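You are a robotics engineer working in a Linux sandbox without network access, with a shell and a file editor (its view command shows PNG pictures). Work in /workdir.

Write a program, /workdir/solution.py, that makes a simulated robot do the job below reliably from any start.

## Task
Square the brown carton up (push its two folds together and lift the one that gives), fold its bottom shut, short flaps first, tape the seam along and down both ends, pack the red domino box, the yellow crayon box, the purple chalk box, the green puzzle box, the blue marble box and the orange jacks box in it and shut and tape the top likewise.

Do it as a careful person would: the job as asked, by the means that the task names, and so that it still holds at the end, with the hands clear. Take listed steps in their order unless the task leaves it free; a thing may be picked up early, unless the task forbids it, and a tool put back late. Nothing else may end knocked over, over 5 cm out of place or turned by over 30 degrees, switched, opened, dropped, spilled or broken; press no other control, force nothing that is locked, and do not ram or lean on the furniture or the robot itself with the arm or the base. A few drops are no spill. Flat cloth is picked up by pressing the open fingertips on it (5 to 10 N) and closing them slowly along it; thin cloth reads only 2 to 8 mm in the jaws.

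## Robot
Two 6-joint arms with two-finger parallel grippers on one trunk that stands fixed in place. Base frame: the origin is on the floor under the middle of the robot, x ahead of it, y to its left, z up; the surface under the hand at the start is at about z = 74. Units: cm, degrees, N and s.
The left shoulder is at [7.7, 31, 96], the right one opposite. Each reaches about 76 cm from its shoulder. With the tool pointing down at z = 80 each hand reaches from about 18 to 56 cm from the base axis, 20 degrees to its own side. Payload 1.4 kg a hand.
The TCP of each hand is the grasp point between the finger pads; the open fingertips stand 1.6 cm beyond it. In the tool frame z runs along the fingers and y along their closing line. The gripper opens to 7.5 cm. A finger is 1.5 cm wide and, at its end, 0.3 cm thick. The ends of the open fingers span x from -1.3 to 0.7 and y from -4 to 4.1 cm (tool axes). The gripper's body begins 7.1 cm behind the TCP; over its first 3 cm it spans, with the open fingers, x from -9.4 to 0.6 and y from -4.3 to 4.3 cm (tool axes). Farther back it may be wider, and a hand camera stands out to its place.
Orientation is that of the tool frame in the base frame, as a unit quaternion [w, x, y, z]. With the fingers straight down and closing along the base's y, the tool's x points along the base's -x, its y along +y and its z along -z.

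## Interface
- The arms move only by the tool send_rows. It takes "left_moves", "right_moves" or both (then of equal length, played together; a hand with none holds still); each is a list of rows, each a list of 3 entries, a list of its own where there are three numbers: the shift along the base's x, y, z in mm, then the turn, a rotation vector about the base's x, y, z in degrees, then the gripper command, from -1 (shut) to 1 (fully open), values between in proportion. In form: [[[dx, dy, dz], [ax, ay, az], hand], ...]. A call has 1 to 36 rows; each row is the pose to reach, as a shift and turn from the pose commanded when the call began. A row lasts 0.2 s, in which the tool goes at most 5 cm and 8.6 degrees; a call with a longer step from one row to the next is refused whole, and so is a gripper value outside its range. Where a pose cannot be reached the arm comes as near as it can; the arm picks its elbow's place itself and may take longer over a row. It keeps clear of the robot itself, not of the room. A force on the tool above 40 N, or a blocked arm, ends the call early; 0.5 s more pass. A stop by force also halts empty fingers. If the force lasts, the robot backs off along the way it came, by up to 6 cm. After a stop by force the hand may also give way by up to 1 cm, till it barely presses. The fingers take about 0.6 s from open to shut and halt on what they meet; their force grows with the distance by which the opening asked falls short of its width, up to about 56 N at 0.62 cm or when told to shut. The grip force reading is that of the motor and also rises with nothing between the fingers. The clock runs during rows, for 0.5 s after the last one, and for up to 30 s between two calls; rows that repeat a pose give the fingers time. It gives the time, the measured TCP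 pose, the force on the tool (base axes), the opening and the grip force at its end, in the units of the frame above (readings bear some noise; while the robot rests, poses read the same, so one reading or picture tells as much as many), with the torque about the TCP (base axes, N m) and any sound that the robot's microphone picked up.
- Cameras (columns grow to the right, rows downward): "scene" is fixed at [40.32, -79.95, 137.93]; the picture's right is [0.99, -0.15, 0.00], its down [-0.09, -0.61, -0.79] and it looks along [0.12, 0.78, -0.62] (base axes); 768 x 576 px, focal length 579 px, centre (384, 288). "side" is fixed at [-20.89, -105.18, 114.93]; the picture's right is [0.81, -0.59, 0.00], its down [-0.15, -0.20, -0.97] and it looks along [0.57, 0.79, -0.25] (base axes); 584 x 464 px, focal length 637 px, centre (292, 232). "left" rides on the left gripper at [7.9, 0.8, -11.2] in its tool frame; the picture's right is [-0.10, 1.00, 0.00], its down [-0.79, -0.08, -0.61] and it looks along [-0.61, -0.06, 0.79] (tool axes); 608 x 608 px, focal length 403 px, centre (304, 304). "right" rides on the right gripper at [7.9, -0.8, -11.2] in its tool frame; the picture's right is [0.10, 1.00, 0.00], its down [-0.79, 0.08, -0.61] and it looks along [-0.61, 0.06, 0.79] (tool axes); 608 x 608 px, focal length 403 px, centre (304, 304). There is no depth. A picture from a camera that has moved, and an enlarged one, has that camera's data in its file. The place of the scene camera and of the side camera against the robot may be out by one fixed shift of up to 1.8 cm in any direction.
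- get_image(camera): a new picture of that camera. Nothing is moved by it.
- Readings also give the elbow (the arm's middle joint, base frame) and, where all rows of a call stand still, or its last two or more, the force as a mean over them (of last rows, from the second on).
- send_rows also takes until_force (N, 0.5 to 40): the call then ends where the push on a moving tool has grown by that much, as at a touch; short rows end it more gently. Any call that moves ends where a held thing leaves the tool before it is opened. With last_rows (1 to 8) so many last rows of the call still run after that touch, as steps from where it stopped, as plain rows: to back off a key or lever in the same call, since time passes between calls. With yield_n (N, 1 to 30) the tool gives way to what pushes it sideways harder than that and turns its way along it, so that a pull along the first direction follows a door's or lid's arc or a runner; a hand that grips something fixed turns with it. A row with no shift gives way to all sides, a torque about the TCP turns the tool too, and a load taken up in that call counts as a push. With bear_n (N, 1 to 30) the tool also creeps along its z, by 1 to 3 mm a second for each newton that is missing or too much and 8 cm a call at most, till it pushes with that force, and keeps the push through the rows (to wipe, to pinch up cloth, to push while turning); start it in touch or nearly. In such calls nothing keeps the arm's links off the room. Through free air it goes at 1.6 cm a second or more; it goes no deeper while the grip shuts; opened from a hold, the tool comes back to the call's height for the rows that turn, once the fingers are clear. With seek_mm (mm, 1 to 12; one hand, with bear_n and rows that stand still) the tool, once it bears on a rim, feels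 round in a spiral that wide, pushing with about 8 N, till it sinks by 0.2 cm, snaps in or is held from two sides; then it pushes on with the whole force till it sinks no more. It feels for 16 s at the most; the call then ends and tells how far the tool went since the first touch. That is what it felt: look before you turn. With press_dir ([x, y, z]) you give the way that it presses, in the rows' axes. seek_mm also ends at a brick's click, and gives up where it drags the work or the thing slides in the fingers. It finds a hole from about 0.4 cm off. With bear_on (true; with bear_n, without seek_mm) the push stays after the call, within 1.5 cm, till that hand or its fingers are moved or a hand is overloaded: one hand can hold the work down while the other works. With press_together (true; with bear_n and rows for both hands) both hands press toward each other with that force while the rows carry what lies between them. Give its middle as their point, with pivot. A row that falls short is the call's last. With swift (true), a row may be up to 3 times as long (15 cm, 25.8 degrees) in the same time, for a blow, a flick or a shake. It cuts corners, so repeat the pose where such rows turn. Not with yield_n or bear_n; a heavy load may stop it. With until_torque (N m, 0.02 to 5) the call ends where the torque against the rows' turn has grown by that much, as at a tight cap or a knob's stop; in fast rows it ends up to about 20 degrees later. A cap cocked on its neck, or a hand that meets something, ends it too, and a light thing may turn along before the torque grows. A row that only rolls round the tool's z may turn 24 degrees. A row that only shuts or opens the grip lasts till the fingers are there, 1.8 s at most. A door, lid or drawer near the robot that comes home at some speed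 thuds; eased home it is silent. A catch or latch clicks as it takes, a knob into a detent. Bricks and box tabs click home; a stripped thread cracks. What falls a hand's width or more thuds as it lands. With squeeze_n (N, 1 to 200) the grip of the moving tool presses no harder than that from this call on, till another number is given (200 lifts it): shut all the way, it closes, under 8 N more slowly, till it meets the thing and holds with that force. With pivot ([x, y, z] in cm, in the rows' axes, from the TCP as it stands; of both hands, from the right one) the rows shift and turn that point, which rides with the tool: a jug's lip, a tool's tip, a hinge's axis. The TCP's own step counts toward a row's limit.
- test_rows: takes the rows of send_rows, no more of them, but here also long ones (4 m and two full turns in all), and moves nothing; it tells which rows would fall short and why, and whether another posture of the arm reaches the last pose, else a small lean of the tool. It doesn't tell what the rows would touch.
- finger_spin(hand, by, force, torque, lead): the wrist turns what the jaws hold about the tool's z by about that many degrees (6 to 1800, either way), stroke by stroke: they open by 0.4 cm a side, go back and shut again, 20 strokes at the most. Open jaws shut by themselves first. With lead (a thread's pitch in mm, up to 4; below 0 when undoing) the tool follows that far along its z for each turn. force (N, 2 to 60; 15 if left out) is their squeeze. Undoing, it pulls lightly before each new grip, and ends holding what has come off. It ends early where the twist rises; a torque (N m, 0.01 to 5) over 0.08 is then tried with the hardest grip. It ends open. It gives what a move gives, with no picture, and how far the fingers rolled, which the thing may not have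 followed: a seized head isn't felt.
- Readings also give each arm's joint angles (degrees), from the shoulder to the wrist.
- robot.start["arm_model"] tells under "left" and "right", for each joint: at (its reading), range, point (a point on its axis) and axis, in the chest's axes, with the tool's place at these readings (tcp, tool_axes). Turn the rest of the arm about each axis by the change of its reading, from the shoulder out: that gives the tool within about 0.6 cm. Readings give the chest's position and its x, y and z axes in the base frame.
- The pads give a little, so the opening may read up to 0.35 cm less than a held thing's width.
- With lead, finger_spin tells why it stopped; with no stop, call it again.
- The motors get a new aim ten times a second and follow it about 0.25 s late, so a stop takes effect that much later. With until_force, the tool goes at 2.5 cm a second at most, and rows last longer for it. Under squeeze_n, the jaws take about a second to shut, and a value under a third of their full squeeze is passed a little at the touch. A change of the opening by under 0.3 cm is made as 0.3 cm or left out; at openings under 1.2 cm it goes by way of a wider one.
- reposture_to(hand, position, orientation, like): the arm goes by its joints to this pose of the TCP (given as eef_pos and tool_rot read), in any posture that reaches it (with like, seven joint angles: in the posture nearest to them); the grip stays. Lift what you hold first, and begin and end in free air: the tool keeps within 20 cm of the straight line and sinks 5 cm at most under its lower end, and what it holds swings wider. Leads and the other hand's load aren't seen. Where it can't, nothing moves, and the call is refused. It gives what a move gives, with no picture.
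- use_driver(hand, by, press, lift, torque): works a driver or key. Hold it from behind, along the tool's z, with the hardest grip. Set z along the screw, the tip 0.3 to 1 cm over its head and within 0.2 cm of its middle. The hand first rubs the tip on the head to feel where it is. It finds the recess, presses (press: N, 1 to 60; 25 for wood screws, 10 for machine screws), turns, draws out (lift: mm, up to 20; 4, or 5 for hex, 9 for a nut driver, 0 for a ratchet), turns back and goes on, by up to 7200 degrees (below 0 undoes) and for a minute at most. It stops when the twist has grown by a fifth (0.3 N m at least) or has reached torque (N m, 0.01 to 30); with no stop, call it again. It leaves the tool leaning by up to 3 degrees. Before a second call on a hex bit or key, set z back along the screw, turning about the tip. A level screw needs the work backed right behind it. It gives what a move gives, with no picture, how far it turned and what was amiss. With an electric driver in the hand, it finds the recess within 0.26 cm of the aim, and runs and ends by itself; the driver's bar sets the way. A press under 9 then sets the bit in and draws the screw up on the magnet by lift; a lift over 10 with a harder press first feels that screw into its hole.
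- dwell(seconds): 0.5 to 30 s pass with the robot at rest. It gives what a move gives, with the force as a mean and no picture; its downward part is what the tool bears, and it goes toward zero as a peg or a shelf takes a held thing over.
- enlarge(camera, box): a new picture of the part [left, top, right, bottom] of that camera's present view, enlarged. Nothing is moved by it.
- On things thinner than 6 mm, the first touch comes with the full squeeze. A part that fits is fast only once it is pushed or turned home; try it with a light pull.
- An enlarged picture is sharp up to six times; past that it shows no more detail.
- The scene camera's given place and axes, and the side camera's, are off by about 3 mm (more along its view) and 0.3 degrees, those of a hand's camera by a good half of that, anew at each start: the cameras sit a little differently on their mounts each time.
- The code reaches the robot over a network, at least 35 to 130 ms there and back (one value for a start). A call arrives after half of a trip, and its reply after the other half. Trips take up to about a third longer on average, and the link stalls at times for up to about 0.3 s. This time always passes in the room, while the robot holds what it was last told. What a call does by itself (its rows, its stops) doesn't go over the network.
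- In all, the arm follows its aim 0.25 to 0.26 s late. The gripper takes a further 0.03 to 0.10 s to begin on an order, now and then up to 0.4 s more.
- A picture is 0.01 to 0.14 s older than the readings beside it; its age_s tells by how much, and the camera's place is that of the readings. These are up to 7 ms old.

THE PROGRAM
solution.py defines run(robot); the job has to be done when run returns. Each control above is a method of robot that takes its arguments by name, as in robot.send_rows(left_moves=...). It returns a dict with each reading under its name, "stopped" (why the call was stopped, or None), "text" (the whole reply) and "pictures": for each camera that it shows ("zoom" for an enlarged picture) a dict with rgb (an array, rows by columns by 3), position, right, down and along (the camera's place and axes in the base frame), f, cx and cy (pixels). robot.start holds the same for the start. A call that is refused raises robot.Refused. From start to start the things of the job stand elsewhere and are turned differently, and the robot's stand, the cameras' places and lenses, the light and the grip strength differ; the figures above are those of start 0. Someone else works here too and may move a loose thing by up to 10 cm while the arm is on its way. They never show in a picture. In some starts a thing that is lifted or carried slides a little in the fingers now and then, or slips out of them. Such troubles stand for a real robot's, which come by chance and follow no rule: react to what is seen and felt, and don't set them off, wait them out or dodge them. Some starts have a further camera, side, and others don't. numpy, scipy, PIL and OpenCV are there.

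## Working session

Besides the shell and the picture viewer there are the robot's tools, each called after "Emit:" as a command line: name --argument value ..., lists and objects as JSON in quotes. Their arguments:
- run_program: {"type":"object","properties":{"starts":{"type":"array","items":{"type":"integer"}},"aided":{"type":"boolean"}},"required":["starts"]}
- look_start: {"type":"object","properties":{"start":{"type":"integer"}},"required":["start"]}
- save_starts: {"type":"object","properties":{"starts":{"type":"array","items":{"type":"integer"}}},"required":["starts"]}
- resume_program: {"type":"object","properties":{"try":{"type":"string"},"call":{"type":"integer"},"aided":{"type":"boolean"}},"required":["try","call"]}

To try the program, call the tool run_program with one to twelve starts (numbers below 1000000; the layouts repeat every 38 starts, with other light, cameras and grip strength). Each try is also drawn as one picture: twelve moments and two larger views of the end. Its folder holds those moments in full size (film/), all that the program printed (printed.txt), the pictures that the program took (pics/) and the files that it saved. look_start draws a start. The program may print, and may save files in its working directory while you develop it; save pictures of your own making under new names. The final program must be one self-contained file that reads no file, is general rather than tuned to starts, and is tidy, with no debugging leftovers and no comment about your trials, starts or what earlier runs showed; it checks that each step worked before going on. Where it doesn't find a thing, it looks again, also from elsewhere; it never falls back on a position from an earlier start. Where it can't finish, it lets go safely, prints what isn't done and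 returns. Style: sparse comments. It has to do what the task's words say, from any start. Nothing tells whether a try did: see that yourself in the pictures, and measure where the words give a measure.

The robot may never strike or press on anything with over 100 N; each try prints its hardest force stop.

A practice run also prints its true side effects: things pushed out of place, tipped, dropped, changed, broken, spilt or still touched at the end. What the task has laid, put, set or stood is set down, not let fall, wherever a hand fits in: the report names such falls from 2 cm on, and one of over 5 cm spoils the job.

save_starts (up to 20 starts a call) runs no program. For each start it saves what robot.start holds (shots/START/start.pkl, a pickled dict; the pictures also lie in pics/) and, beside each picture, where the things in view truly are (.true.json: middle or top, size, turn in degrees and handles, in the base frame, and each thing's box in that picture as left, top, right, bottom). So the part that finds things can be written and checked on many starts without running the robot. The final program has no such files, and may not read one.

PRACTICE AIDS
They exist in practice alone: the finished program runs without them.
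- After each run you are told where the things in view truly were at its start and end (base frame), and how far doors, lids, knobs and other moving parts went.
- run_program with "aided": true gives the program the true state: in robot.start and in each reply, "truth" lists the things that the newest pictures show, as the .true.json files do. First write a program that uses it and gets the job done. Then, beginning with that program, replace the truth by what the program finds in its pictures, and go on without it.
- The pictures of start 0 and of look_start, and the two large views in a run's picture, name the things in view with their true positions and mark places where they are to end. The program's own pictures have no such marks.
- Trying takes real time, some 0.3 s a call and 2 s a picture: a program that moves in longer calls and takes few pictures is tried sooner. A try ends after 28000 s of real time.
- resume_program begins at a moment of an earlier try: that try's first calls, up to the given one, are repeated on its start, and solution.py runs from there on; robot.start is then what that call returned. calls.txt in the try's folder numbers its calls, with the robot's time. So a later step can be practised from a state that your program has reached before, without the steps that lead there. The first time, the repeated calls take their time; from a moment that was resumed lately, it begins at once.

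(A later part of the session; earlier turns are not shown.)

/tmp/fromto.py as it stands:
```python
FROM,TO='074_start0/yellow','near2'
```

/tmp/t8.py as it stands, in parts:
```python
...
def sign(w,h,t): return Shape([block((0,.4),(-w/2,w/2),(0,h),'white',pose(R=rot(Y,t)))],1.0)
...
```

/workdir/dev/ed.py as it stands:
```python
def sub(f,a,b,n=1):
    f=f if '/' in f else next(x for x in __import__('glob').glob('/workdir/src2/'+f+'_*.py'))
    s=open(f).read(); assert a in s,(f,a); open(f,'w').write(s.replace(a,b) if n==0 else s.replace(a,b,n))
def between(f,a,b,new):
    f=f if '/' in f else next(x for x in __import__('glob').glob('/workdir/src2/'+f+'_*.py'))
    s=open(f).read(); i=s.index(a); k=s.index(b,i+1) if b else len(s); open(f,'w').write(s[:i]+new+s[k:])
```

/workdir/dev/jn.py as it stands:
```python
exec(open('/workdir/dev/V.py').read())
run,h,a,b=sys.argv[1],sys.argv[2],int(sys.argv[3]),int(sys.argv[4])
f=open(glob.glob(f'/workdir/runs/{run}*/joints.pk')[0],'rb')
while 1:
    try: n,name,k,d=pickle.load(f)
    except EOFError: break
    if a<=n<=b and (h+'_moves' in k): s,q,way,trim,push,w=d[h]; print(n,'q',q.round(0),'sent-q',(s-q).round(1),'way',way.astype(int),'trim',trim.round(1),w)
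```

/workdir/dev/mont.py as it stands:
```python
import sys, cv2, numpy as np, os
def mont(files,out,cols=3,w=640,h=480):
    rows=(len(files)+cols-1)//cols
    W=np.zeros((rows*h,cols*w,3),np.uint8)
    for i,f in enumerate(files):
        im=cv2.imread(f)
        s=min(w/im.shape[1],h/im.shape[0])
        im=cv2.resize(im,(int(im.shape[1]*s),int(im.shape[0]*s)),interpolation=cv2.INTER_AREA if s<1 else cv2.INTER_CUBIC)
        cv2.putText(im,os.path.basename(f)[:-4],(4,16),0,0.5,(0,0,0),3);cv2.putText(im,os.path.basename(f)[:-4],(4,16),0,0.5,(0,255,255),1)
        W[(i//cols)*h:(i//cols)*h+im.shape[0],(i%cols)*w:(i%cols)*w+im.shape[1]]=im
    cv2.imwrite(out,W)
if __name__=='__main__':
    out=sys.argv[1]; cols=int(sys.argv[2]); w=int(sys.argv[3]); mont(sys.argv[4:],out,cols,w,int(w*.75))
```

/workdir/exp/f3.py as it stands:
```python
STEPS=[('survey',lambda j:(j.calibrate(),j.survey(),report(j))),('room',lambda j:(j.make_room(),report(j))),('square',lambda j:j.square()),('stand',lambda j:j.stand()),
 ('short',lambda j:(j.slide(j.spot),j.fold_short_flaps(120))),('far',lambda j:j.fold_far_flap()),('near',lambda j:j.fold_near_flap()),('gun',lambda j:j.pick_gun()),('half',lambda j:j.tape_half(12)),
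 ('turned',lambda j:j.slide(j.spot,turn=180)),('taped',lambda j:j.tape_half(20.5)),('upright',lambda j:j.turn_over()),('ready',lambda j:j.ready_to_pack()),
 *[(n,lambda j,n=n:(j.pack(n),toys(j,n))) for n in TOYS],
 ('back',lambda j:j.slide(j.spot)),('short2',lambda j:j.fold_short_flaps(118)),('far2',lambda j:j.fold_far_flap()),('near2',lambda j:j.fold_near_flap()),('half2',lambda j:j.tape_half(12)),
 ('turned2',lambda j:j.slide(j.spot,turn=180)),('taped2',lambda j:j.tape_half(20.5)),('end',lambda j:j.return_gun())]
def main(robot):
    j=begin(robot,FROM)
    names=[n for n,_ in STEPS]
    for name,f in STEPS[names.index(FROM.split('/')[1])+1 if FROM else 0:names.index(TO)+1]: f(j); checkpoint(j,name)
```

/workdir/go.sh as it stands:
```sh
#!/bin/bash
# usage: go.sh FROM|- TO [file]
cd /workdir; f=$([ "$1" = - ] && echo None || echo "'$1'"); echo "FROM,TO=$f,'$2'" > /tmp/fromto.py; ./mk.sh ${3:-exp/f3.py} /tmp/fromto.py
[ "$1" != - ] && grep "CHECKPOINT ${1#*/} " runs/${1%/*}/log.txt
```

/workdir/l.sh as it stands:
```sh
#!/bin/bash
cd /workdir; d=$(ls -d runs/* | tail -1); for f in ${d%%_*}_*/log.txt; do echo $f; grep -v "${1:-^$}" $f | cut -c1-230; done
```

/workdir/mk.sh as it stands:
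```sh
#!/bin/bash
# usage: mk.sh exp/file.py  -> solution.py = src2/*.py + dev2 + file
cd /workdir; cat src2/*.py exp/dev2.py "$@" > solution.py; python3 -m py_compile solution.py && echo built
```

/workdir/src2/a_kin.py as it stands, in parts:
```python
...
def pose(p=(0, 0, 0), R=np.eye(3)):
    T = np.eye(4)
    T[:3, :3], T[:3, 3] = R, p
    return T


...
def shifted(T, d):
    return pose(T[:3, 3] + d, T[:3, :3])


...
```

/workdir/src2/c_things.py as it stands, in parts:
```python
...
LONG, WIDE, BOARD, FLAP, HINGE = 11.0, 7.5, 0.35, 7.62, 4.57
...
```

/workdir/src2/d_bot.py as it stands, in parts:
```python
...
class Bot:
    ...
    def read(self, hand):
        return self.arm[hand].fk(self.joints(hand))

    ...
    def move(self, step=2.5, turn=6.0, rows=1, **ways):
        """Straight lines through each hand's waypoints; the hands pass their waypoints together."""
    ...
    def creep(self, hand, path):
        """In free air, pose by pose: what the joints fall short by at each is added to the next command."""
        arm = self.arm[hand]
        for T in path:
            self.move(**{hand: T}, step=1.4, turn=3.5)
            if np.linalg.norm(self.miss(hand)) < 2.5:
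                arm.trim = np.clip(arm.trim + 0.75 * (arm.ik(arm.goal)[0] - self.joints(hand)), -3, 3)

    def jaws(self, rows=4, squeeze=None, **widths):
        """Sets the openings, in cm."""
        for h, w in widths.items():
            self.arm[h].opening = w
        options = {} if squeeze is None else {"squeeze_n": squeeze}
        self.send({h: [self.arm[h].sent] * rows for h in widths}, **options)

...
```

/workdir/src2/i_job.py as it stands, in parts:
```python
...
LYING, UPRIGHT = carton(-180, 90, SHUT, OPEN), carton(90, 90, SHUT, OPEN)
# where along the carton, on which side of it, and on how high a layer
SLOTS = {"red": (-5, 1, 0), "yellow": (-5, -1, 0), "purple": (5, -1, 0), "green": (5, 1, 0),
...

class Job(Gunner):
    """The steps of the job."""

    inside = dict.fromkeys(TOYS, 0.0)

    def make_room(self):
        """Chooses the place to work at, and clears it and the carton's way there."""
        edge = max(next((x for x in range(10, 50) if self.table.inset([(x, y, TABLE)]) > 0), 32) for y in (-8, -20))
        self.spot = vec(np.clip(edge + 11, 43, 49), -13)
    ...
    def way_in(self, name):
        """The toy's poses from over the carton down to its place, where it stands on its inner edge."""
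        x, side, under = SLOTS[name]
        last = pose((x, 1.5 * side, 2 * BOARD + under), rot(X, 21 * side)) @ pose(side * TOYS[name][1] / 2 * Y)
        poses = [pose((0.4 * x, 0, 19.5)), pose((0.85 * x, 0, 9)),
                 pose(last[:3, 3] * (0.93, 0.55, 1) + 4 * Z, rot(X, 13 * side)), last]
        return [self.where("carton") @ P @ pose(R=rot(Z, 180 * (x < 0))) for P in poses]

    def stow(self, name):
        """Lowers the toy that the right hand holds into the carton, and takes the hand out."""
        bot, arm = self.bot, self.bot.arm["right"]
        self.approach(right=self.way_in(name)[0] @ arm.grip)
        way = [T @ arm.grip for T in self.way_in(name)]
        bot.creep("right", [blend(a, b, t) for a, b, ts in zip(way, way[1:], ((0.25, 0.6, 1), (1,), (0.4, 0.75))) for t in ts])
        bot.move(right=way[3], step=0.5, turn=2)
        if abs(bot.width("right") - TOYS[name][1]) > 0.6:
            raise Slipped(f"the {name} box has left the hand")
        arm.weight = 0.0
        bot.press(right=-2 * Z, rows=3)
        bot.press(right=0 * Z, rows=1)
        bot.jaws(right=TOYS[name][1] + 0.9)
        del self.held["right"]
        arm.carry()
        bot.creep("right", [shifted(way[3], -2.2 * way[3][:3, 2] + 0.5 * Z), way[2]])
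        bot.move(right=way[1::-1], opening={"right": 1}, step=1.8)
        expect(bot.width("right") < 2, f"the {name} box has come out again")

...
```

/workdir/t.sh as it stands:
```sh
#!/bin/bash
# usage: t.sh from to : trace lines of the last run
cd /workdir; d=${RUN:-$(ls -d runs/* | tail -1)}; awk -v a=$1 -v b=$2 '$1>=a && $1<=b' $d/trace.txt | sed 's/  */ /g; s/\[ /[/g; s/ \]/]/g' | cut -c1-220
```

Emit:
resume_program --try "074_start0" --call 716 --aided true

```text
start 0: the program ran to its end; ended at 1383 s after 160 calls; force stops 0; side effects: none; picture: runs/075_start0/film.png
truly, at the start (base frame, cm): brown carton middle [49.4, -17.4, 74.2], turned -98.0 degrees; red domino box middle [37.5, 9.6, 75.7], turned -49.0 degrees; brown carton inside top [45.4, -16.8, 81.8], turned -98.0 degrees; yellow crayon box middle [51.6, 4.5, 75.1], turned -126.0 degrees; purple chalk box middle [56.7, 30.0, 75.3], turned 27.0 degrees; green puzzle box middle [37.5, 21.0, 75.8], turned -34.0 degrees; blue marble box middle [53.7, 18.2, 75.8], turned -5.0 degrees; orange jacks box middle [64.0, 5.9, 75.5], turned -16.0 degrees; brown carton left bottom flap middle [41.9, -12.7, 74.8], turned to 0.0 degrees (shut 90.0, open 0.0); brown carton front bottom flap middle [41.1, -16.2, 74.2], turned to 0.0 degrees (shut 90.0, open 0.0); brown carton left wall middle [49.9, -13.9, 74.8], turned to 2.0 degrees (shut 90.0, open 0.0); brown carton back bottom flap middle [38.9, -31.0, 75.1], turned to 0.0 degrees (shut 90.0, open 0.0); brown carton right bottom flap middle [38.8, -34.5, 74.4], turned to -0.0 degrees (shut 90.0, open 0.0); brown carton back wall middle [47.2, -32.2, 75.1], turned to 178.0 degrees (shut 90.0, open 0.0); brown carton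 left top flap middle [57.8, -15.0, 74.8], turned to 0.0 degrees (shut 90.0, open 0.0); pink gift tray middle [50.0, 62.8, 76.5], turned -90.0 degrees
truly, at the end (base frame, cm): brown carton middle [32.8, -25.9, 78.7], turned 85.0 degrees; red domino box middle [44.1, -22.2, 76.4], turned 87.0 degrees; brown carton inside top [40.4, -26.6, 74.8], turned 85.0 degrees; yellow crayon box middle [38.4, -21.3, 75.8], turned -96.0 degrees; purple chalk box middle [37.5, -30.2, 76.0], turned -94.0 degrees; green puzzle box middle [44.6, -31.4, 76.5], turned -95.0 degrees; blue marble box middle [36.9, -26.1, 78.9], turned -93.0 degrees; orange jacks box middle [64.0, 5.9, 75.5], turned -16.0 degrees; brown carton front top flap middle [33.1, -25.9, 87.1], turned to 4.4 degrees (shut 90.0, open 0.0); brown carton back top flap middle [48.1, -26.6, 87.1], turned to 1.1 degrees (shut 90.0, open 0.0); brown carton left top flap middle [39.5, -37.5, 86.7], turned to -1.5 degrees (shut 90.0, open 0.0); brown carton right top flap middle [41.5, -15.1, 86.7], turned to -0.2 degrees (shut 90.0, open 0.0); brown carton back wall middle [48.1, -26.6, 78.7], turned to 92.6 degrees (shut 90.0, open 0.0); brown carton left wall middle [39.5, -37.4, 78.7], turned to 87.4 degrees (shut 90.0, open 0.0); brown carton right wall middle [41.5, -15.1, 78.7], turned to 87.4 degrees (shut 90.0, open 0.0); brown carton front bottom flap middle [36.6, -26.2, 74.2], turned to 90.0 degrees (shut 90.0, open 0.0)
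truly, parts that move: brown carton left bottom flap turns from 90 (shut) to 0 (open) degrees: 0 at the start, 0 to 89.9 on the way, 89.7 at the end; brown carton front bottom flap turns from 90 (shut) to 0 (open) degrees: 0 at the start, 0 to 90.2 on the way, 90 at the end; brown carton left wall turns from 90 (shut) to 0 (open) degrees: 2 at the start, 2 to 87.4 on the way, 87.4 at the end; brown carton back bottom flap turns from 90 (shut) to 0 (open) degrees: 0 at the start, 0 to 90.1 on the way, 90 at the end; brown carton right bottom flap turns from 90 (shut) to 0 (open) degrees: -0 at the start, -0 to 89.9 on the way, 89.7 at the end; brown carton back wall turns from 90 (shut) to 0 (open) degrees: 178 at the start, 92.6 to 178 on the way, 92.6 at the end; brown carton left top flap turns from 90 (shut) to 0 (open) degrees: 0 at the start, -2.1 to 0 on the way, -1.5 at the end; brown carton right top flap turns from 90 (shut) to 0 (open) degrees: -0 at the start, -0.2 to -0 on the way, -0.2 at the end
```

```bash
cd /workdir; ./l.sh
```

```text
runs/075_start0/log.txt
  see pack:2076>look_inside:2043 (40.3,-26.0,-95)->(40.3,-26.2,-95) r90 w90 n612 sh0.56 sc0.09 v3 | [32.8, -25.8, 78.7] yaw 85.0 tilt 90 wall 87.4 fbf=90 ftf=4
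  inside ['red', 'yellow', 'purple', 'orange'] {'red': np.float32(14.319818), 'yellow': np.float32(11.119671), 'purple': np.float32(7.3900943), 'green': np.float32(0.0), 'blue': np.float32(0.0), 'orange': np.float32(13.108989)}
  TOY purple [ 4.4 -1.7  2. ] 1 0
CHECKPOINT purple call 768 t 1212.4 real 193
  see pack:2076>look_inside:2043 (40.3,-26.2,-95)->(40.3,-26.3,-95) r90 w90 n539 sh0.62 sc0.16 v3 | [32.8, -25.9, 78.7] yaw 85.0 tilt 90 wall 87.4 fbf=90 ftf=4
  inside ['green'] {'red': np.float32(13.694836), 'yellow': np.float32(11.480342), 'purple': np.float32(5.4945374), 'green': np.float32(21.64315), 'blue': np.float32(0.0), 'orange': np.float32(8.271217)}
  TOY green [4.8 4.7 2.5] 0 0
CHECKPOINT green call 822 t 1300.9 real 263
  !! FAIL pack:2075>stow:2037 the blue box has come out again
ABORT Failure('the blue box has come out again') [('main', 2247), ('<lambda>', 2241), ('pack', 2075), ('stow', 2037), ('expect', 41)]
  TRUE abort [32.8, -25.9, 78.7] yaw 85.0 tilt 90 wall 87.4 bbf=90 fbf=90 ftf=4
```

```bash
cd /workdir; ./t.sh 752 764 | cut -c1-130; echo; ./t.sh 862 880 | cut -c1-130; python3 dev/jn.py 075 right 753 762; python3 dev/mont.py pics/a.png 3 500 $(ls runs/075_start0/s*look_inside*.png) runs/075_start0/s*abort*.png
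```

```text
752 pack:2075>stow:2025 r [40.1 -30.8 84.6] e[0.2 -0.2 -0.1] r1 w4.47
753 pack:2075>stow:2025 r [38.8 -30.5 81.] e[0.5 0.5 -0.1] r2 w4.47
754 pack:2075>stow:2025 r [37.9 -30.6 79.4] e[0.2 0.5 -0.] r2 w4.47
755 pack:2075>stow:2025 r [37.4 -30.8 78.3] e[0.2 0.3 0.2] r1 w4.47
756 pack:2075>stow:2026 r [38.2 -30.9 78.2] e[1.4 0.3 1.1] r3 w4.47
757 pack:2075>stow:2030 r [38.3 -30.9 78.1] e[1.5 0.3 1.1] r3 w4.47 p[-0. -0. -2.]
758 pack:2075>stow:2031 r [38.4 -30.9 78.1] e[1.6 0.3 1.1] r3 w4.47
759 stow:2032>jaws:764 r [38.4 -30.9 78.1] e[1.5 0.3 1.1] r3 w5.46
760 pack:2075>stow:2035 r [37.4 -30.5 78.9] e[-0.2 -0.1 -0.5] r1 w5.48
761 pack:2075>stow:2035 r [36.8 -31.3 80.] e[-1.4 -0.4 -1.1] r4 w5.46
762 pack:2075>stow:2036 r [40.1 -28.6 94.9] e[0. -0.2 -0.2] r1 w1.56
763 glance:1014>travel:817 r [40. -27.6 92.6] e[-0.2 -0. 0.4] r1 w0.92

862 pack:2075>stow:2025 r [39.9 -26.4 92.] e[-0.5 -0.2 -0.8] r2 w4.93
863 pack:2075>stow:2025 r [40.5 -26.6 89.8] e[0.2 -0.3 0.6] r2 w4.93
864 pack:2075>stow:2025 r [40.6 -26.3 85.] e[0.3 -0.1 0.1] r1 w4.93
865 pack:2075>stow:2025 r [39.1 -25.7 84.2] e[0.5 0.4 0.1] r2 w4.93
866 pack:2075>stow:2025 r [38.2 -25.7 82.6] e[0.1 0.3 0.2] r2 w4.93
867 pack:2075>stow:2025 r [37.7 -25.9 81.] e[0.2 0.1 0.] r1 w4.93
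868 pack:2075>stow:2026 r [37.3 -26. 80.] e[0.1 -0. 0.] r0 w4.93
869 pack:2075>stow:2030 r [37.3 -26.1 79.9] e[0.1 -0.1 -0.1] r0 w4.93 p[-0. -0. -2.]
870 pack:2075>stow:2031 r [37.3 -26. 79.9] e[0.1 -0.1 -0.1] r0 w4.93
871 stow:2032>jaws:764 r [37.2 -26. 80.] e[0.1 -0.1 -0.] r0 w5.94
872 pack:2075>stow:2035 r [37.6 -26. 81.8] e[-0.4 -0.1 -0.8] r1 w5.94
873 pack:2075>stow:2035 r [37.9 -26.5 83.7] e[-0.7 -0.4 -0.4] r3 w5.94
874 pack:2075>stow:2036 r [40.7 -26.1 95.3] e[0.4 0.1 -0.1] r2 w2.64
753 q [  2.  36.  95.  67. 110. 101.] sent-q [-1.1  0.9 -3.4  4.4 -0.6 -1.3] way [-1  1 -1  1 -1 -1] trim [-0.8  1.4 -0.9  0.4 -2.7 -0.9] 1.2
754 q [  2.  40.  93.  69. 110. 101.] sent-q [-1.1  0.7 -3.   4.3  0.4 -1.2] way [-1  1 -1  1 -1 -1] trim [-0.7  1.6 -1.   1.5 -1.3 -0.5] 1.2
755 q [  2.  43.  92.  69. 111. 101.] sent-q [-1.3  1.2 -3.1  4.5  0.7 -1.2] way [-1  1 -1  1 -1 -1] trim [-0.6  1.5 -0.7  1.5 -0.2 -0.3] 1.2
756 q [  2.  44.  89.  70. 111. 101.] sent-q [-1.4  2.3 -1.2  3.9  0.9 -1.3] way [-1  1 -1  1 -1 -1] trim [-0.7  1.9 -0.7  1.7  0.3 -0.2] 1.2
757 q [  2.  44.  89.  70. 111. 101.] sent-q [-1.4  2.9 -0.7  2.2  0.5 -1. ] way [-1  1 -1  1 -1 -1] trim [-0.7  1.9 -0.7  1.7  0.3 -0.2] 0.0
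758 q [  2.  44.  89.  70. 111. 101.] sent-q [-1.4  2.5 -0.9  3.5  0.8 -1.2] way [-1  1 -1  1 -1 -1] trim [-0.7  1.9 -0.7  1.7  0.3 -0.2] 0.0
759 q [  2.  44.  89.  70. 111. 101.] sent-q [-1.4  2.5 -0.9  3.5  0.8 -1.2] way [-1  1 -1  1 -1 -1] trim [-0.7  1.9 -0.7  1.7  0.3 -0.2] 0.0
760 q [  3.  46.  87.  75. 111. 102.] sent-q [-0.4  0.7 -2.9  4.   0.4 -0.6] way [ 1 -1 -1  1 -1  1] trim [-0.7  1.9 -0.7  1.7  0.3 -0.2] 0.0
761 q [  2.  38.  95.  70. 113. 102.] sent-q [-1.  -1.4 -1.7  2.2  1.  -0.6] way [-1 -1  1 -1  1  1] trim [-0.6  1.2 -0.6  1.8  0.3 -0.3] 0.0
762 q [  7.  20.  84.  83. 114. 107.] sent-q [-0.5 -0.1 -4.7  4.2 -1.1 -0.7] way [ 1 -1 -1  1 -1  1] trim [-0.6 -0.6 -0.8  0.6 -0.4 -0.4] 0.0
```

View /workdir/pics/a.png

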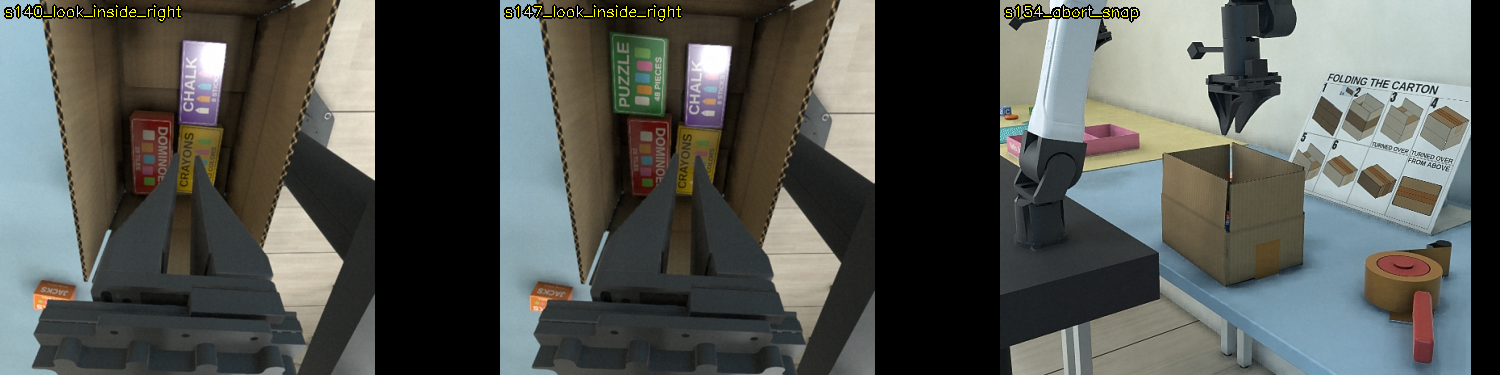

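```bash
cd /workdir; python3 - <<'E'
exec(open('dev/ed.py').read())
between('i','# where along the carton, on which','class Job','''# where in the carton each toy's inner lower edge is set down
SLOTS = {"red": (-5, 1.5, 0.7), "yellow": (-5, -2.1, 1.4), "purple": (5, -2.1, 1.4), "green": (5, 1.5, 0.7),
         "blue": (0, -1.7, 3.4), "orange": (0, 1.5, 4.3)}


''')
sub('i','''        x, side, under = SLOTS[name]
        last = pose((x, 1.5 * side, 2 * BOARD + under), rot''','''        x, side = SLOTS[name][0], np.sign(SLOTS[name][1])
        last = pose(SLOTS[name], rot''')
sub('i','''        bot.creep("right", [shifted(way[3], -2.2 * way[3][:3, 2] + 0.5 * Z), way[2]])
        bot.move(right=way[1::-1], opening={"right": 1}, step=1.8)
''','''        bot.move(right=[shifted(way[3], -2.2 * way[3][:3, 2] + 0.5 * Z), way[2]], step=0.9)
        bot.move(right=way[1::-1], opening={"right": 1}, step=1.8)
        bot.jaws(right=1)
''')
E
./go.sh 075_start0/green near2
```

```text
built
CHECKPOINT green call 822 t 1300.9 real 263
```

Emit:
resume_program --try "075_start0" --call 822 --aided true

```text
start 0: the program ran to its end; ended at 1595 s after 183 calls; force stops 1, the hardest at 41 N; side effects: post carton left top is still touched; post carton right top is still touched; picture: runs/076_start0/film.png
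truly, at the start (base frame, cm): brown carton middle [49.4, -17.4, 74.2], turned -98.0 degrees; red domino box middle [37.5, 9.6, 75.7], turned -49.0 degrees; brown carton inside top [45.4, -16.8, 81.8], turned -98.0 degrees; yellow crayon box middle [51.6, 4.5, 75.1], turned -126.0 degrees; purple chalk box middle [56.7, 30.0, 75.3], turned 27.0 degrees; green puzzle box middle [37.5, 21.0, 75.8], turned -34.0 degrees; blue marble box middle [53.7, 18.2, 75.8], turned -5.0 degrees; orange jacks box middle [64.0, 5.9, 75.5], turned -16.0 degrees; brown carton left bottom flap middle [41.9, -12.7, 74.8], turned to 0.0 degrees (shut 90.0, open 0.0); brown carton front bottom flap middle [41.1, -16.2, 74.2], turned to 0.0 degrees (shut 90.0, open 0.0); brown carton left wall middle [49.9, -13.9, 74.8], turned to 2.0 degrees (shut 90.0, open 0.0); brown carton back bottom flap middle [38.9, -31.0, 75.1], turned to 0.0 degrees (shut 90.0, open 0.0); brown carton right bottom flap middle [38.8, -34.5, 74.4], turned to -0.0 degrees (shut 90.0, open 0.0); brown carton back wall middle [47.2, -32.2, 75.1], turned to 178.0 degrees (shut 90.0, open 0.0); brown carton left top flap middle [57.8, -15.0, 74.8], turned to 0.0 degrees (shut 90.0, open 0.0); pink gift tray middle [50.0, 62.8, 76.5], turned -90.0 degrees
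truly, at the end (base frame, cm): brown carton middle [34.8, -12.4, 78.7], turned 84.0 degrees; blue marble box middle [38.9, -12.6, 78.9], turned -95.0 degrees; brown carton right top flap middle [43.6, -1.9, 86.7], turned to 2.5 degrees (shut 90.0, open 0.0); brown carton left top flap middle [41.3, -23.9, 86.7], turned to 2.4 degrees (shut 90.0, open 0.0); brown carton right wall middle [43.6, -1.8, 78.7], turned to 87.4 degrees (shut 90.0, open 0.0); brown carton left wall middle [41.3, -24.0, 78.7], turned to 87.4 degrees (shut 90.0, open 0.0); brown carton right bottom flap middle [43.4, -5.6, 74.5], turned to 89.7 degrees (shut 90.0, open 0.0); brown carton back top flap middle [50.1, -13.4, 87.1], turned to 0.8 degrees (shut 90.0, open 0.0); brown carton front top flap middle [35.1, -12.5, 87.1], turned to 4.4 degrees (shut 90.0, open 0.0); brown carton back wall middle [50.1, -13.4, 78.7], turned to 92.6 degrees (shut 90.0, open 0.0); brown carton front bottom flap middle [38.6, -12.8, 74.2], turned to 90.0 degrees (shut 90.0, open 0.0); red tape gun middle [48.0, -58.1, 76.9], turned 37.0 degrees; leaflet middle [85.0, -21.1, 87.3], turned -89.0 degrees
truly, parts that move: brown carton left bottom flap turns from 90 (shut) to 0 (open) degrees: 0 at the start, 0 to 89.8 on the way, 89.7 at the end; brown carton front bottom flap turns from 90 (shut) to 0 (open) degrees: 0 at the start, 0 to 90.1 on the way, 90 at the end; brown carton left wall turns from 90 (shut) to 0 (open) degrees: 2 at the start, 2 to 87.4 on the way, 87.4 at the end; brown carton back bottom flap turns from 90 (shut) to 0 (open) degrees: 0 at the start, 0 to 90.1 on the way, 90 at the end; brown carton right bottom flap turns from 90 (shut) to 0 (open) degrees: -0 at the start, -0 to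 89.8 on the way, 89.7 at the end; brown carton back wall turns from 90 (shut) to 0 (open) degrees: 178 at the start, 92.6 to 178 on the way, 92.6 at the end; brown carton left top flap turns from 90 (shut) to 0 (open) degrees: 0 at the start, -2 to 2.5 on the way, 2.4 at the end; brown carton front top flap turns from 90 (shut) to 0 (open) degrees: 4.4 at the start, 4.4 to 4.4 on the way, 4.4 at the end
```

```bash
cd /workdir; ./l.sh inside
```

```text
runs/076_start0/log.txt
  TOY blue [-0.  -3.4  4.9] 1 3
CHECKPOINT blue call 878 t 1390.8 real 235
  TOY orange [0.3 3.5 5.7] -1 3
CHECKPOINT orange call 936 t 1484.9 real 322
  see slide:1474>clamp:1453 (43.0,-13.0,-90)->(42.8,-12.7,-95) r90 w90 n788 sh0.61 sc0.41 v3 | [35.2, -12.9, 78.7] yaw 85.0 tilt 90 wall 87.4 fbf=90 ftf=4 lbf=90 rbf=90
  see slide:1474>clamp:1453 (43.0,-13.0,-90)->(42.6,-12.7,-94) r90 w90 n797 sh0.60 sc0.41 v3 | [35.0, -12.9, 78.7] yaw 86.0 tilt 90 wall 87.4 fbf=90 ftf=4 lbf=90 rbf=90
CHECKPOINT back call 985 t 1573.2 real 395
  !! STOP main:2248>fold_short_flaps:1874 stopped in row 2 (right hand): the force on the tool passed its limit at 41 N (the readings are from after the stop); the commande
  !! FAIL main:2248>fold_short_flaps:1874 stopped in row 2 (right hand): the force on the tool passed its limit at 41 N (the readings are from
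ABORT Failure('stopped in row 2 (right hand): the force on the tool passed its limit at 41 N (the readings are from after the stop); the commanded pose is now the measured one') [('main', 2248), ('<lambda>', 2243), ('fold_short_fl
  TRUE abort [34.8, -12.4, 78.7] yaw 84.0 tilt 90 wall 87.4 ftf=4 ltf=2 rbf=90 rtf=2
```

```bash
cd /workdir; ./t.sh 937 1010 | grep -v "stand_back\|glance" | cut -c1-190; python3 dev/mont.py pics/a.png 3 560 $(ls runs/076_start0/s*look_inside*.png | tail -1) $(ls runs/076_start0/s*approach_scene*.png | tail -1) runs/076_start0/s*abort*.png
```

```text
937 clamp:1441>jaws:764 l [33.4 22.9 100.3] e[-0.2 0.2 -0.1] r0 w0.04 r [39.4 -28.1 91.9] e[-0.7 -0.2 -0.3] r2 w0.0
938 approach:1357>travel:817 l [41.7 -12.2 83.1] e[0.1 -0.1 0.1] r0 w0.04
939 approach:1357>travel:817 r [39. -40.6 82.7] e[0. -0. -0.4] r1 w0.0
945 slide:1474>clamp:1443 l [41.6 -13.1 78.3] e[0.1 0. 0.2] r0 w0.04 r [39.2 -39.6 77.8] e[0.1 -0.1 -0.2] r0 w0.0
946 clamp:1444>settle:749 l [41.5 -13. 77.9] e[-0. 0.1 -0.2] r0 w0.04 r [39. -39.5 77.8] e[0. 0. -0.3] r0 w0.0
947 clamp:1444>settle:749 l [42. -13.3 78.5] e[0.5 -0.2 0.5] r1 w0.04 r [39. -39.5 77.8] e[-0. 0. -0.3] r0 w0.0
948 clamp:1444>settle:749 l [41.3 -12.9 77.8] e[-0.2 0.2 -0.3] r1 w0.04 r [39. -39.5 77.8] e[-0. 0.1 -0.3] r0 w0.0
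949 slide:1474>clamp:1445 l [41.3 -14.7 78.7] e[-0.1 -0.1 0.7] r1 w0.0 p[-1. -6. -0.] r [38.8 -37.5 77.4] e[-0.4 0.6 -0.6] r3 w0.0 p[1. 6. -0.]
950 slide:1474>clamp:1448 l [41.7 -8.1 77.3] e[-0.5 0.1 -0.7] r1 w0.0 p[-0. -6. -0.] r [40.7 -31.1 77.1] e[-0.4 0.1 -1.] r2 w0.0 p[0. 6. -0.]
951 slide:1474>clamp:1448 l [42.6 -1.4 77.2] e[-0.4 0.2 -0.8] r1 w0.0 p[0. -6. -0.] r [42.6 -24.4 77.] e[-0.4 0.1 -1.1] r2 w0.0 p[-0. 6. -0.]
952 slide:1474>clamp:1450 l [42.5 -0.9 77.3] e[-0.5 0.1 -0.8] r1 w0.04 r [43.5 -24.9 77.2] e[0.5 0.1 -0.9] r0 w0.0
953 slide:1474>clamp:1451 l [43.1 2.2 82.7] e[0.1 -0. -0.3] r0 w0.04 r [43.1 -28.1 82.] e[0.1 0.2 -1.1] r1 w0.0
962 clamp:1441>jaws:764 l [32.3 -0.5 97.7] e[-0.1 0.1 -0.3] r1 w0.04 r [33.9 -27. 97.6] e[-0.6 -0.1 -0.4] r2 w0.0
963 approach:1357>travel:817 l [43.6 1.7 82.6] e[-0.3 0.2 -0.4] r1 w0.04
964 approach:1357>travel:817 r [42.2 -27. 82.6] e[0.5 -0.1 -0.5] r1 w0.0
970 slide:1474>clamp:1443 l [43.9 0.7 78.] e[0.1 0.2 -0.] r0 w0.04 r [42.5 -26.2 77.7] e[0.8 -0.2 -0.4] r1 w0.0
971 clamp:1444>settle:749 r [41.7 -25.9 77.3] e[0. 0. -0.7] r1 w0.0
972 clamp:1444>settle:749 r [41.5 -25.9 77.2] e[-0.2 0.1 -0.8] r1 w0.0
973 clamp:1444>settle:749 r [41.6 -25.9 77.5] e[-0.1 0.1 -0.6] r0 w0.0
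974 slide:1474>clamp:1445 l [44. -1.4 78.7] e[0.2 -0.4 0.6] r2 w0.0 p[-0. -6. -0.] r [41.4 -24.3 77.4] e[-0.4 0.2 -0.6] r0 w0.0 p[0. 6. -0.]
975 slide:1474>clamp:1448 l [43.5 -1.4 78.7] e[0.5 0.1 0.7] r2 w0.02 p[0. -6. -0.] r [43.9 -24.4 79.] e[0.9 0.2 1.] r2 w0.0 p[-0. 6. -0.]
976 slide:1474>clamp:1450 l [43. -0.9 78.3] e[-0. 0.1 0.3] r1 w0.04 r [43.4 -24.8 78.9] e[0.4 0.2 0.8] r2 w0.0
977 slide:1474>clamp:1451 l [43.1 2.1 83.] e[0.1 -0.2 -0.] r0 w0.04 r [42.6 -27.9 82.6] e[-0.4 0.4 -0.4] r0 w0.0
986 fold_short_flaps:1868>jaws:764 l [32.4 -0.6 97.8] e[-0. 0.1 -0.2] r0 w5.04 r [34. -26.7 97.6] e[-0.5 0.1 -0.4] r1 w5.02
987 approach:1357>travel:817 l [43.6 2.4 88.4] e[0. 0.2 -0.2] r1 w5.04
988 approach:1357>travel:817 r [41.9 -27.7 88.7] e[0.3 -0.1 0.1] r2 w5.02
994 fold_short_flaps:1870>settle:749 l [43.9 2.1 89.] e[0.3 -0.1 0.4] r1 w5.04 r [41.6 -27.7 88.4] e[-0. 0. -0.3] r1 w5.02
995 fold_short_flaps:1870>settle:749 l [43.5 2.2 88.7] e[-0.1 -0. 0.] r0 w5.04 r [41.7 -27.7 88.2] e[0.1 0. -0.5] r1 w5.02
996 fold_short_flaps:1870>settle:749 r [41.5 -27.7 88.1] e[-0.1 0. -0.5] r1 w5.02
997 main:2248>fold_short_flaps:1871 l [43.2 -1.3 88.8] e[-0.1 -0. 0.2] r0 w5.04 r [41.8 -24.3 87.9] e[0. -0.1 -0.7] r1 w5.02
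998 main:2248>fold_short_flaps:1874 l [43.5 -1.5 88.3] e[0.2 1. -0.3] r1 w5.04 p[-0. -2. -0.] r [42.1 -24.1 87.6] e[0.2 -1.2 -1.] r2 w5.02 p[0. 2. -0.]
999 main:2248>fold_short_flaps:1874 l [43.4 -1.5 86.6] e[0.2 2.6 -1.6] r4 w5.04 p[-0. -3. -2.] r [42.3 -24.2 86.6] e[0.3 -2.8 -1.6] r5 w5.02 p[0. 3. -2.]
1000 main:2248>fold_short_flaps:1874 l [43.3 -1. 85.9] e[0.2 4.4 -1.5] r7 w5.04 p[-0. -5. -4.] r [42.1 -24.4 86.2] e[-0. -4.4 -1.1] r7 w5.02 p[0. 5. -4.]
1001 main:2248>fold_short_flaps:1874 l [43.2 -0.7 85.8] e[0.2 5.8 -0.4] r9 w5.04 p[-0. -4. -7.] r [42. -24.8 86.3] e[-0.2 -5.9 0.1] r9 w5.02 p[0. 4. -7.]
1002 main:2248>fold_short_flaps:1874 l [43.1 -0.4 85.8] e[0.1 6.8 1.] r10 w5.04 p[-0. -2. -8.] r [42. -25.2 86.4] e[-0.3 -7. 1.6] r11 w5.02 p[0. 2. -8.]
1003 main:2248>fold_short_flaps:1874 l [43.2 0.4 85.8] e[0. 0. 0.] r0 w5.04 r [42. -25.9 86.5] e[0. 0. 0.] r0 w5.02
```

View /workdir/pics/a.png

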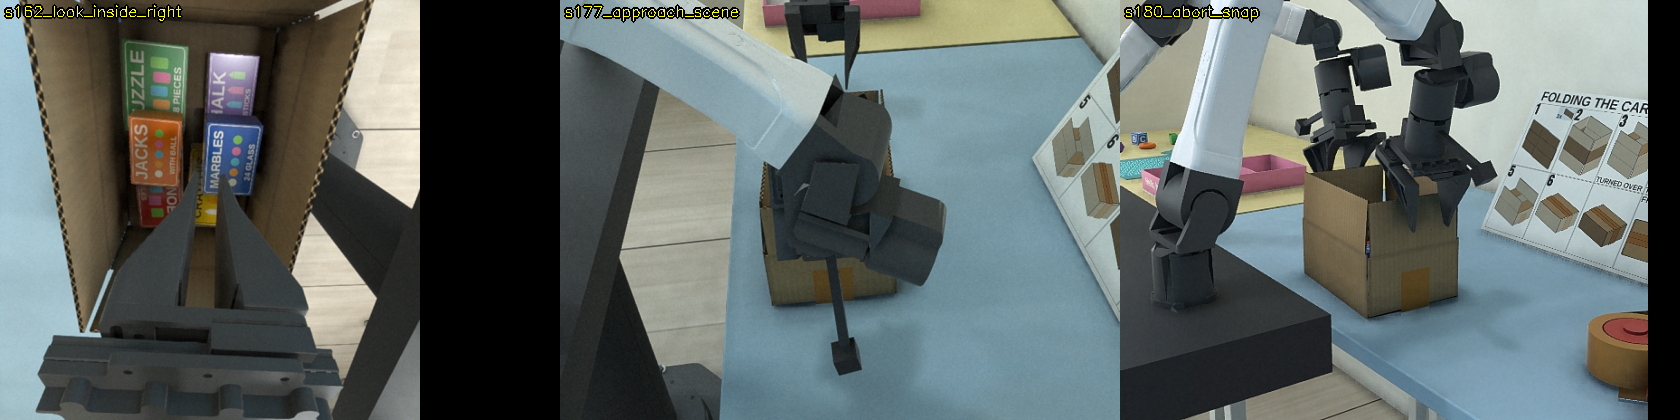

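```bash
cd /workdir; RUN=runs/063_start0 ./t.sh 212 238 | grep fold_short | cut -c1-190; grep -h "ftf" runs/06[0-9]*/log.txt | head -3 | cut -c1-200;  grep -h "see " runs/062*/log.txt runs/063*/log.txt| tail -4 | cut -c1-200
```

```text
212 fold_short_flaps:1798>jaws:741 l [50.8 -12.1 100.8] e[0.1 0.1 0.6] r1 w4.99 r [23. -34.1 99.7] e[-0.3 0.5 -0.9] r1 w4.99
220 fold_short_flaps:1800>settle:734 r [43.3 -27.6 95.8] e[0.1 0.2 -0.3] r1 w4.99
221 fold_short_flaps:1800>settle:734 r [43.3 -27.6 95.9] e[0.1 0.2 -0.2] r1 w4.99
222 fold_short_flaps:1800>settle:734 l [43.1 2.2 96.3] e[0.1 -0. 0.2] r1 w4.99 r [43.4 -27.8 95.9] e[0.2 0. -0.2] r0 w4.99
223 main:2069>fold_short_flaps:1801 l [43.1 -1.1 95.8] e[0. 0.2 -0.3] r0 w4.99 r [43.2 -24.4 96.5] e[-0.1 -0.1 0.4] r1 w4.99
224 main:2069>fold_short_flaps:1804 l [43.2 -2.4 96.2] e[0.2 0.1 0.1] r1 w4.99 p[0. -2. -0.] r [43.3 -23.4 96.6] e[0.1 -0.3 0.5] r2 w4.99 p[-0. 2. -0.]
225 main:2069>fold_short_flaps:1804 l [43.3 -3.9 95.9] e[0.2 0.2 0.2] r1 w4.99 p[0. -2. -1.] r [43.2 -22.1 95.7] e[-0. -0.6 -0.] r1 w4.99 p[-0. 2. -1.]
226 main:2069>fold_short_flaps:1804 l [43.3 -5.6 94.8] e[0.2 -0.1 -0.] r1 w4.99 p[0. -3. -2.] r [43.5 -20.8 94.8] e[0.3 -0.7 -0.] r1 w4.99 p[-0. 3. -2.]
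227 main:2069>fold_short_flaps:1804 l [43.2 -6.5 93.7] e[0.1 0.1 0.] r1 w4.99 p[0. -2. -4.] r [43.5 -19.7 93.7] e[0.3 -0.7 0.1] r1 w4.99 p[-0. 2. -4.]
228 main:2069>fold_short_flaps:1804 l [43.2 -7.3 91.9] e[0.1 0. -0.3] r0 w4.97 p[0. -1. -5.] r [43.5 -19. 92.5] e[0.3 -0.7 0.3] r1 w4.99 p[-0. 1. -5.]
229 main:2069>fold_short_flaps:1804 l [43.2 -7.5 90.] e[0.1 0.2 -0.6] r0 w4.99 p[-0. 0. -5.] r [43.5 -18.7 91.4] e[0.4 -0.7 0.7] r2 w4.99 p[0. -0. -5.]
230 main:2069>fold_short_flaps:1804 l [43. -6.8 88.] e[-0.1 0.7 -1.] r2 w4.99 p[-0. 2. -5.] r [43.6 -18.8 89.8] e[0.4 -0.7 0.8] r2 w4.99 p[0. -2. -5.]
231 main:2069>fold_short_flaps:1804 l [42.8 -6. 86.8] e[-0.3 1.1 -1.1] r3 w4.99 p[-0. 3. -5.] r [43.8 -19.4 88.8] e[0.7 -0.9 0.9] r2 w4.99 p[0. -3. -5.]
232 main:2069>fold_short_flaps:1807 l [43.2 -6.5 93.2] e[0.1 0.1 -0.5] r1 w4.99 r [43.4 -19.2 93.3] e[0.3 -0.2 -0.4] r1 w4.99
233 main:2069>fold_short_flaps:1808 l [43.1 -4.5 98.8] e[0.1 0. -0.3] r0 w4.99 r [43.1 -21.1 98.6] e[-0.1 -0.1 -0.5] r1 w4.99
  see main:2080>tape_half:1921 (42.4,-13.2,-88)->(42.8,-13.1,-89) r-90 w90 n820 sh0.50 sc0.26 v3 | [35.1, -13.6, 86.1] yaw -89.0 tilt 90 wall 87.5 bbf=53 fbf=53 ftf=4 lbf=89 rbf=89
  TRUE g3 [34.8, -13.4, 86.1] yaw -88.0 tilt 90 wall 87.4 bbf=90 fbf=90 ftf=6 lbf=90 rbf=90
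  TRUE g3 [34.8, -13.4, 86.1] yaw -88.0 tilt 90 wall 87.4 bbf=90 fbf=90 ftf=6 lbf=90 rbf=90
  see set_on_end:1760>approach:1337 (44.3,-13.4,-91)->(44.3,-13.4,-91) r0 w91 n218 sh0.97 sc0.36 v1 | [44.3, -13.9, 74.2] yaw -91.0 tilt 0 wall 90.8 
  see stand:1774>set_on_end:1770 (43.0,-13.0,-90)->(43.1,-12.8,-89) r-90 w90 n321 sh0.88 sc0.29 v1 | [35.5, -13.2, 86.1] yaw -89.0 tilt 90 wall 89.4 
  see fold_short_flaps:1799>approach:1337 (43.1,-12.8,-89)->(43.2,-12.8,-90) r-90 w90 n255 sh0.66 sc0.54 v3 | [35.6, -13.3, 86.1] yaw -89.0 tilt 90 wall 89.5 
  see main:2069>fold_short_flaps:1810 (43.2,-12.8,-90)->(43.3,-12.4,-88) r-90 w90 n534 sh0.60 sc0.25 v3 | [35.7, -12.9, 86.1] yaw -88.0 tilt 90 wall 88.2 lbf=69 rbf=60
```

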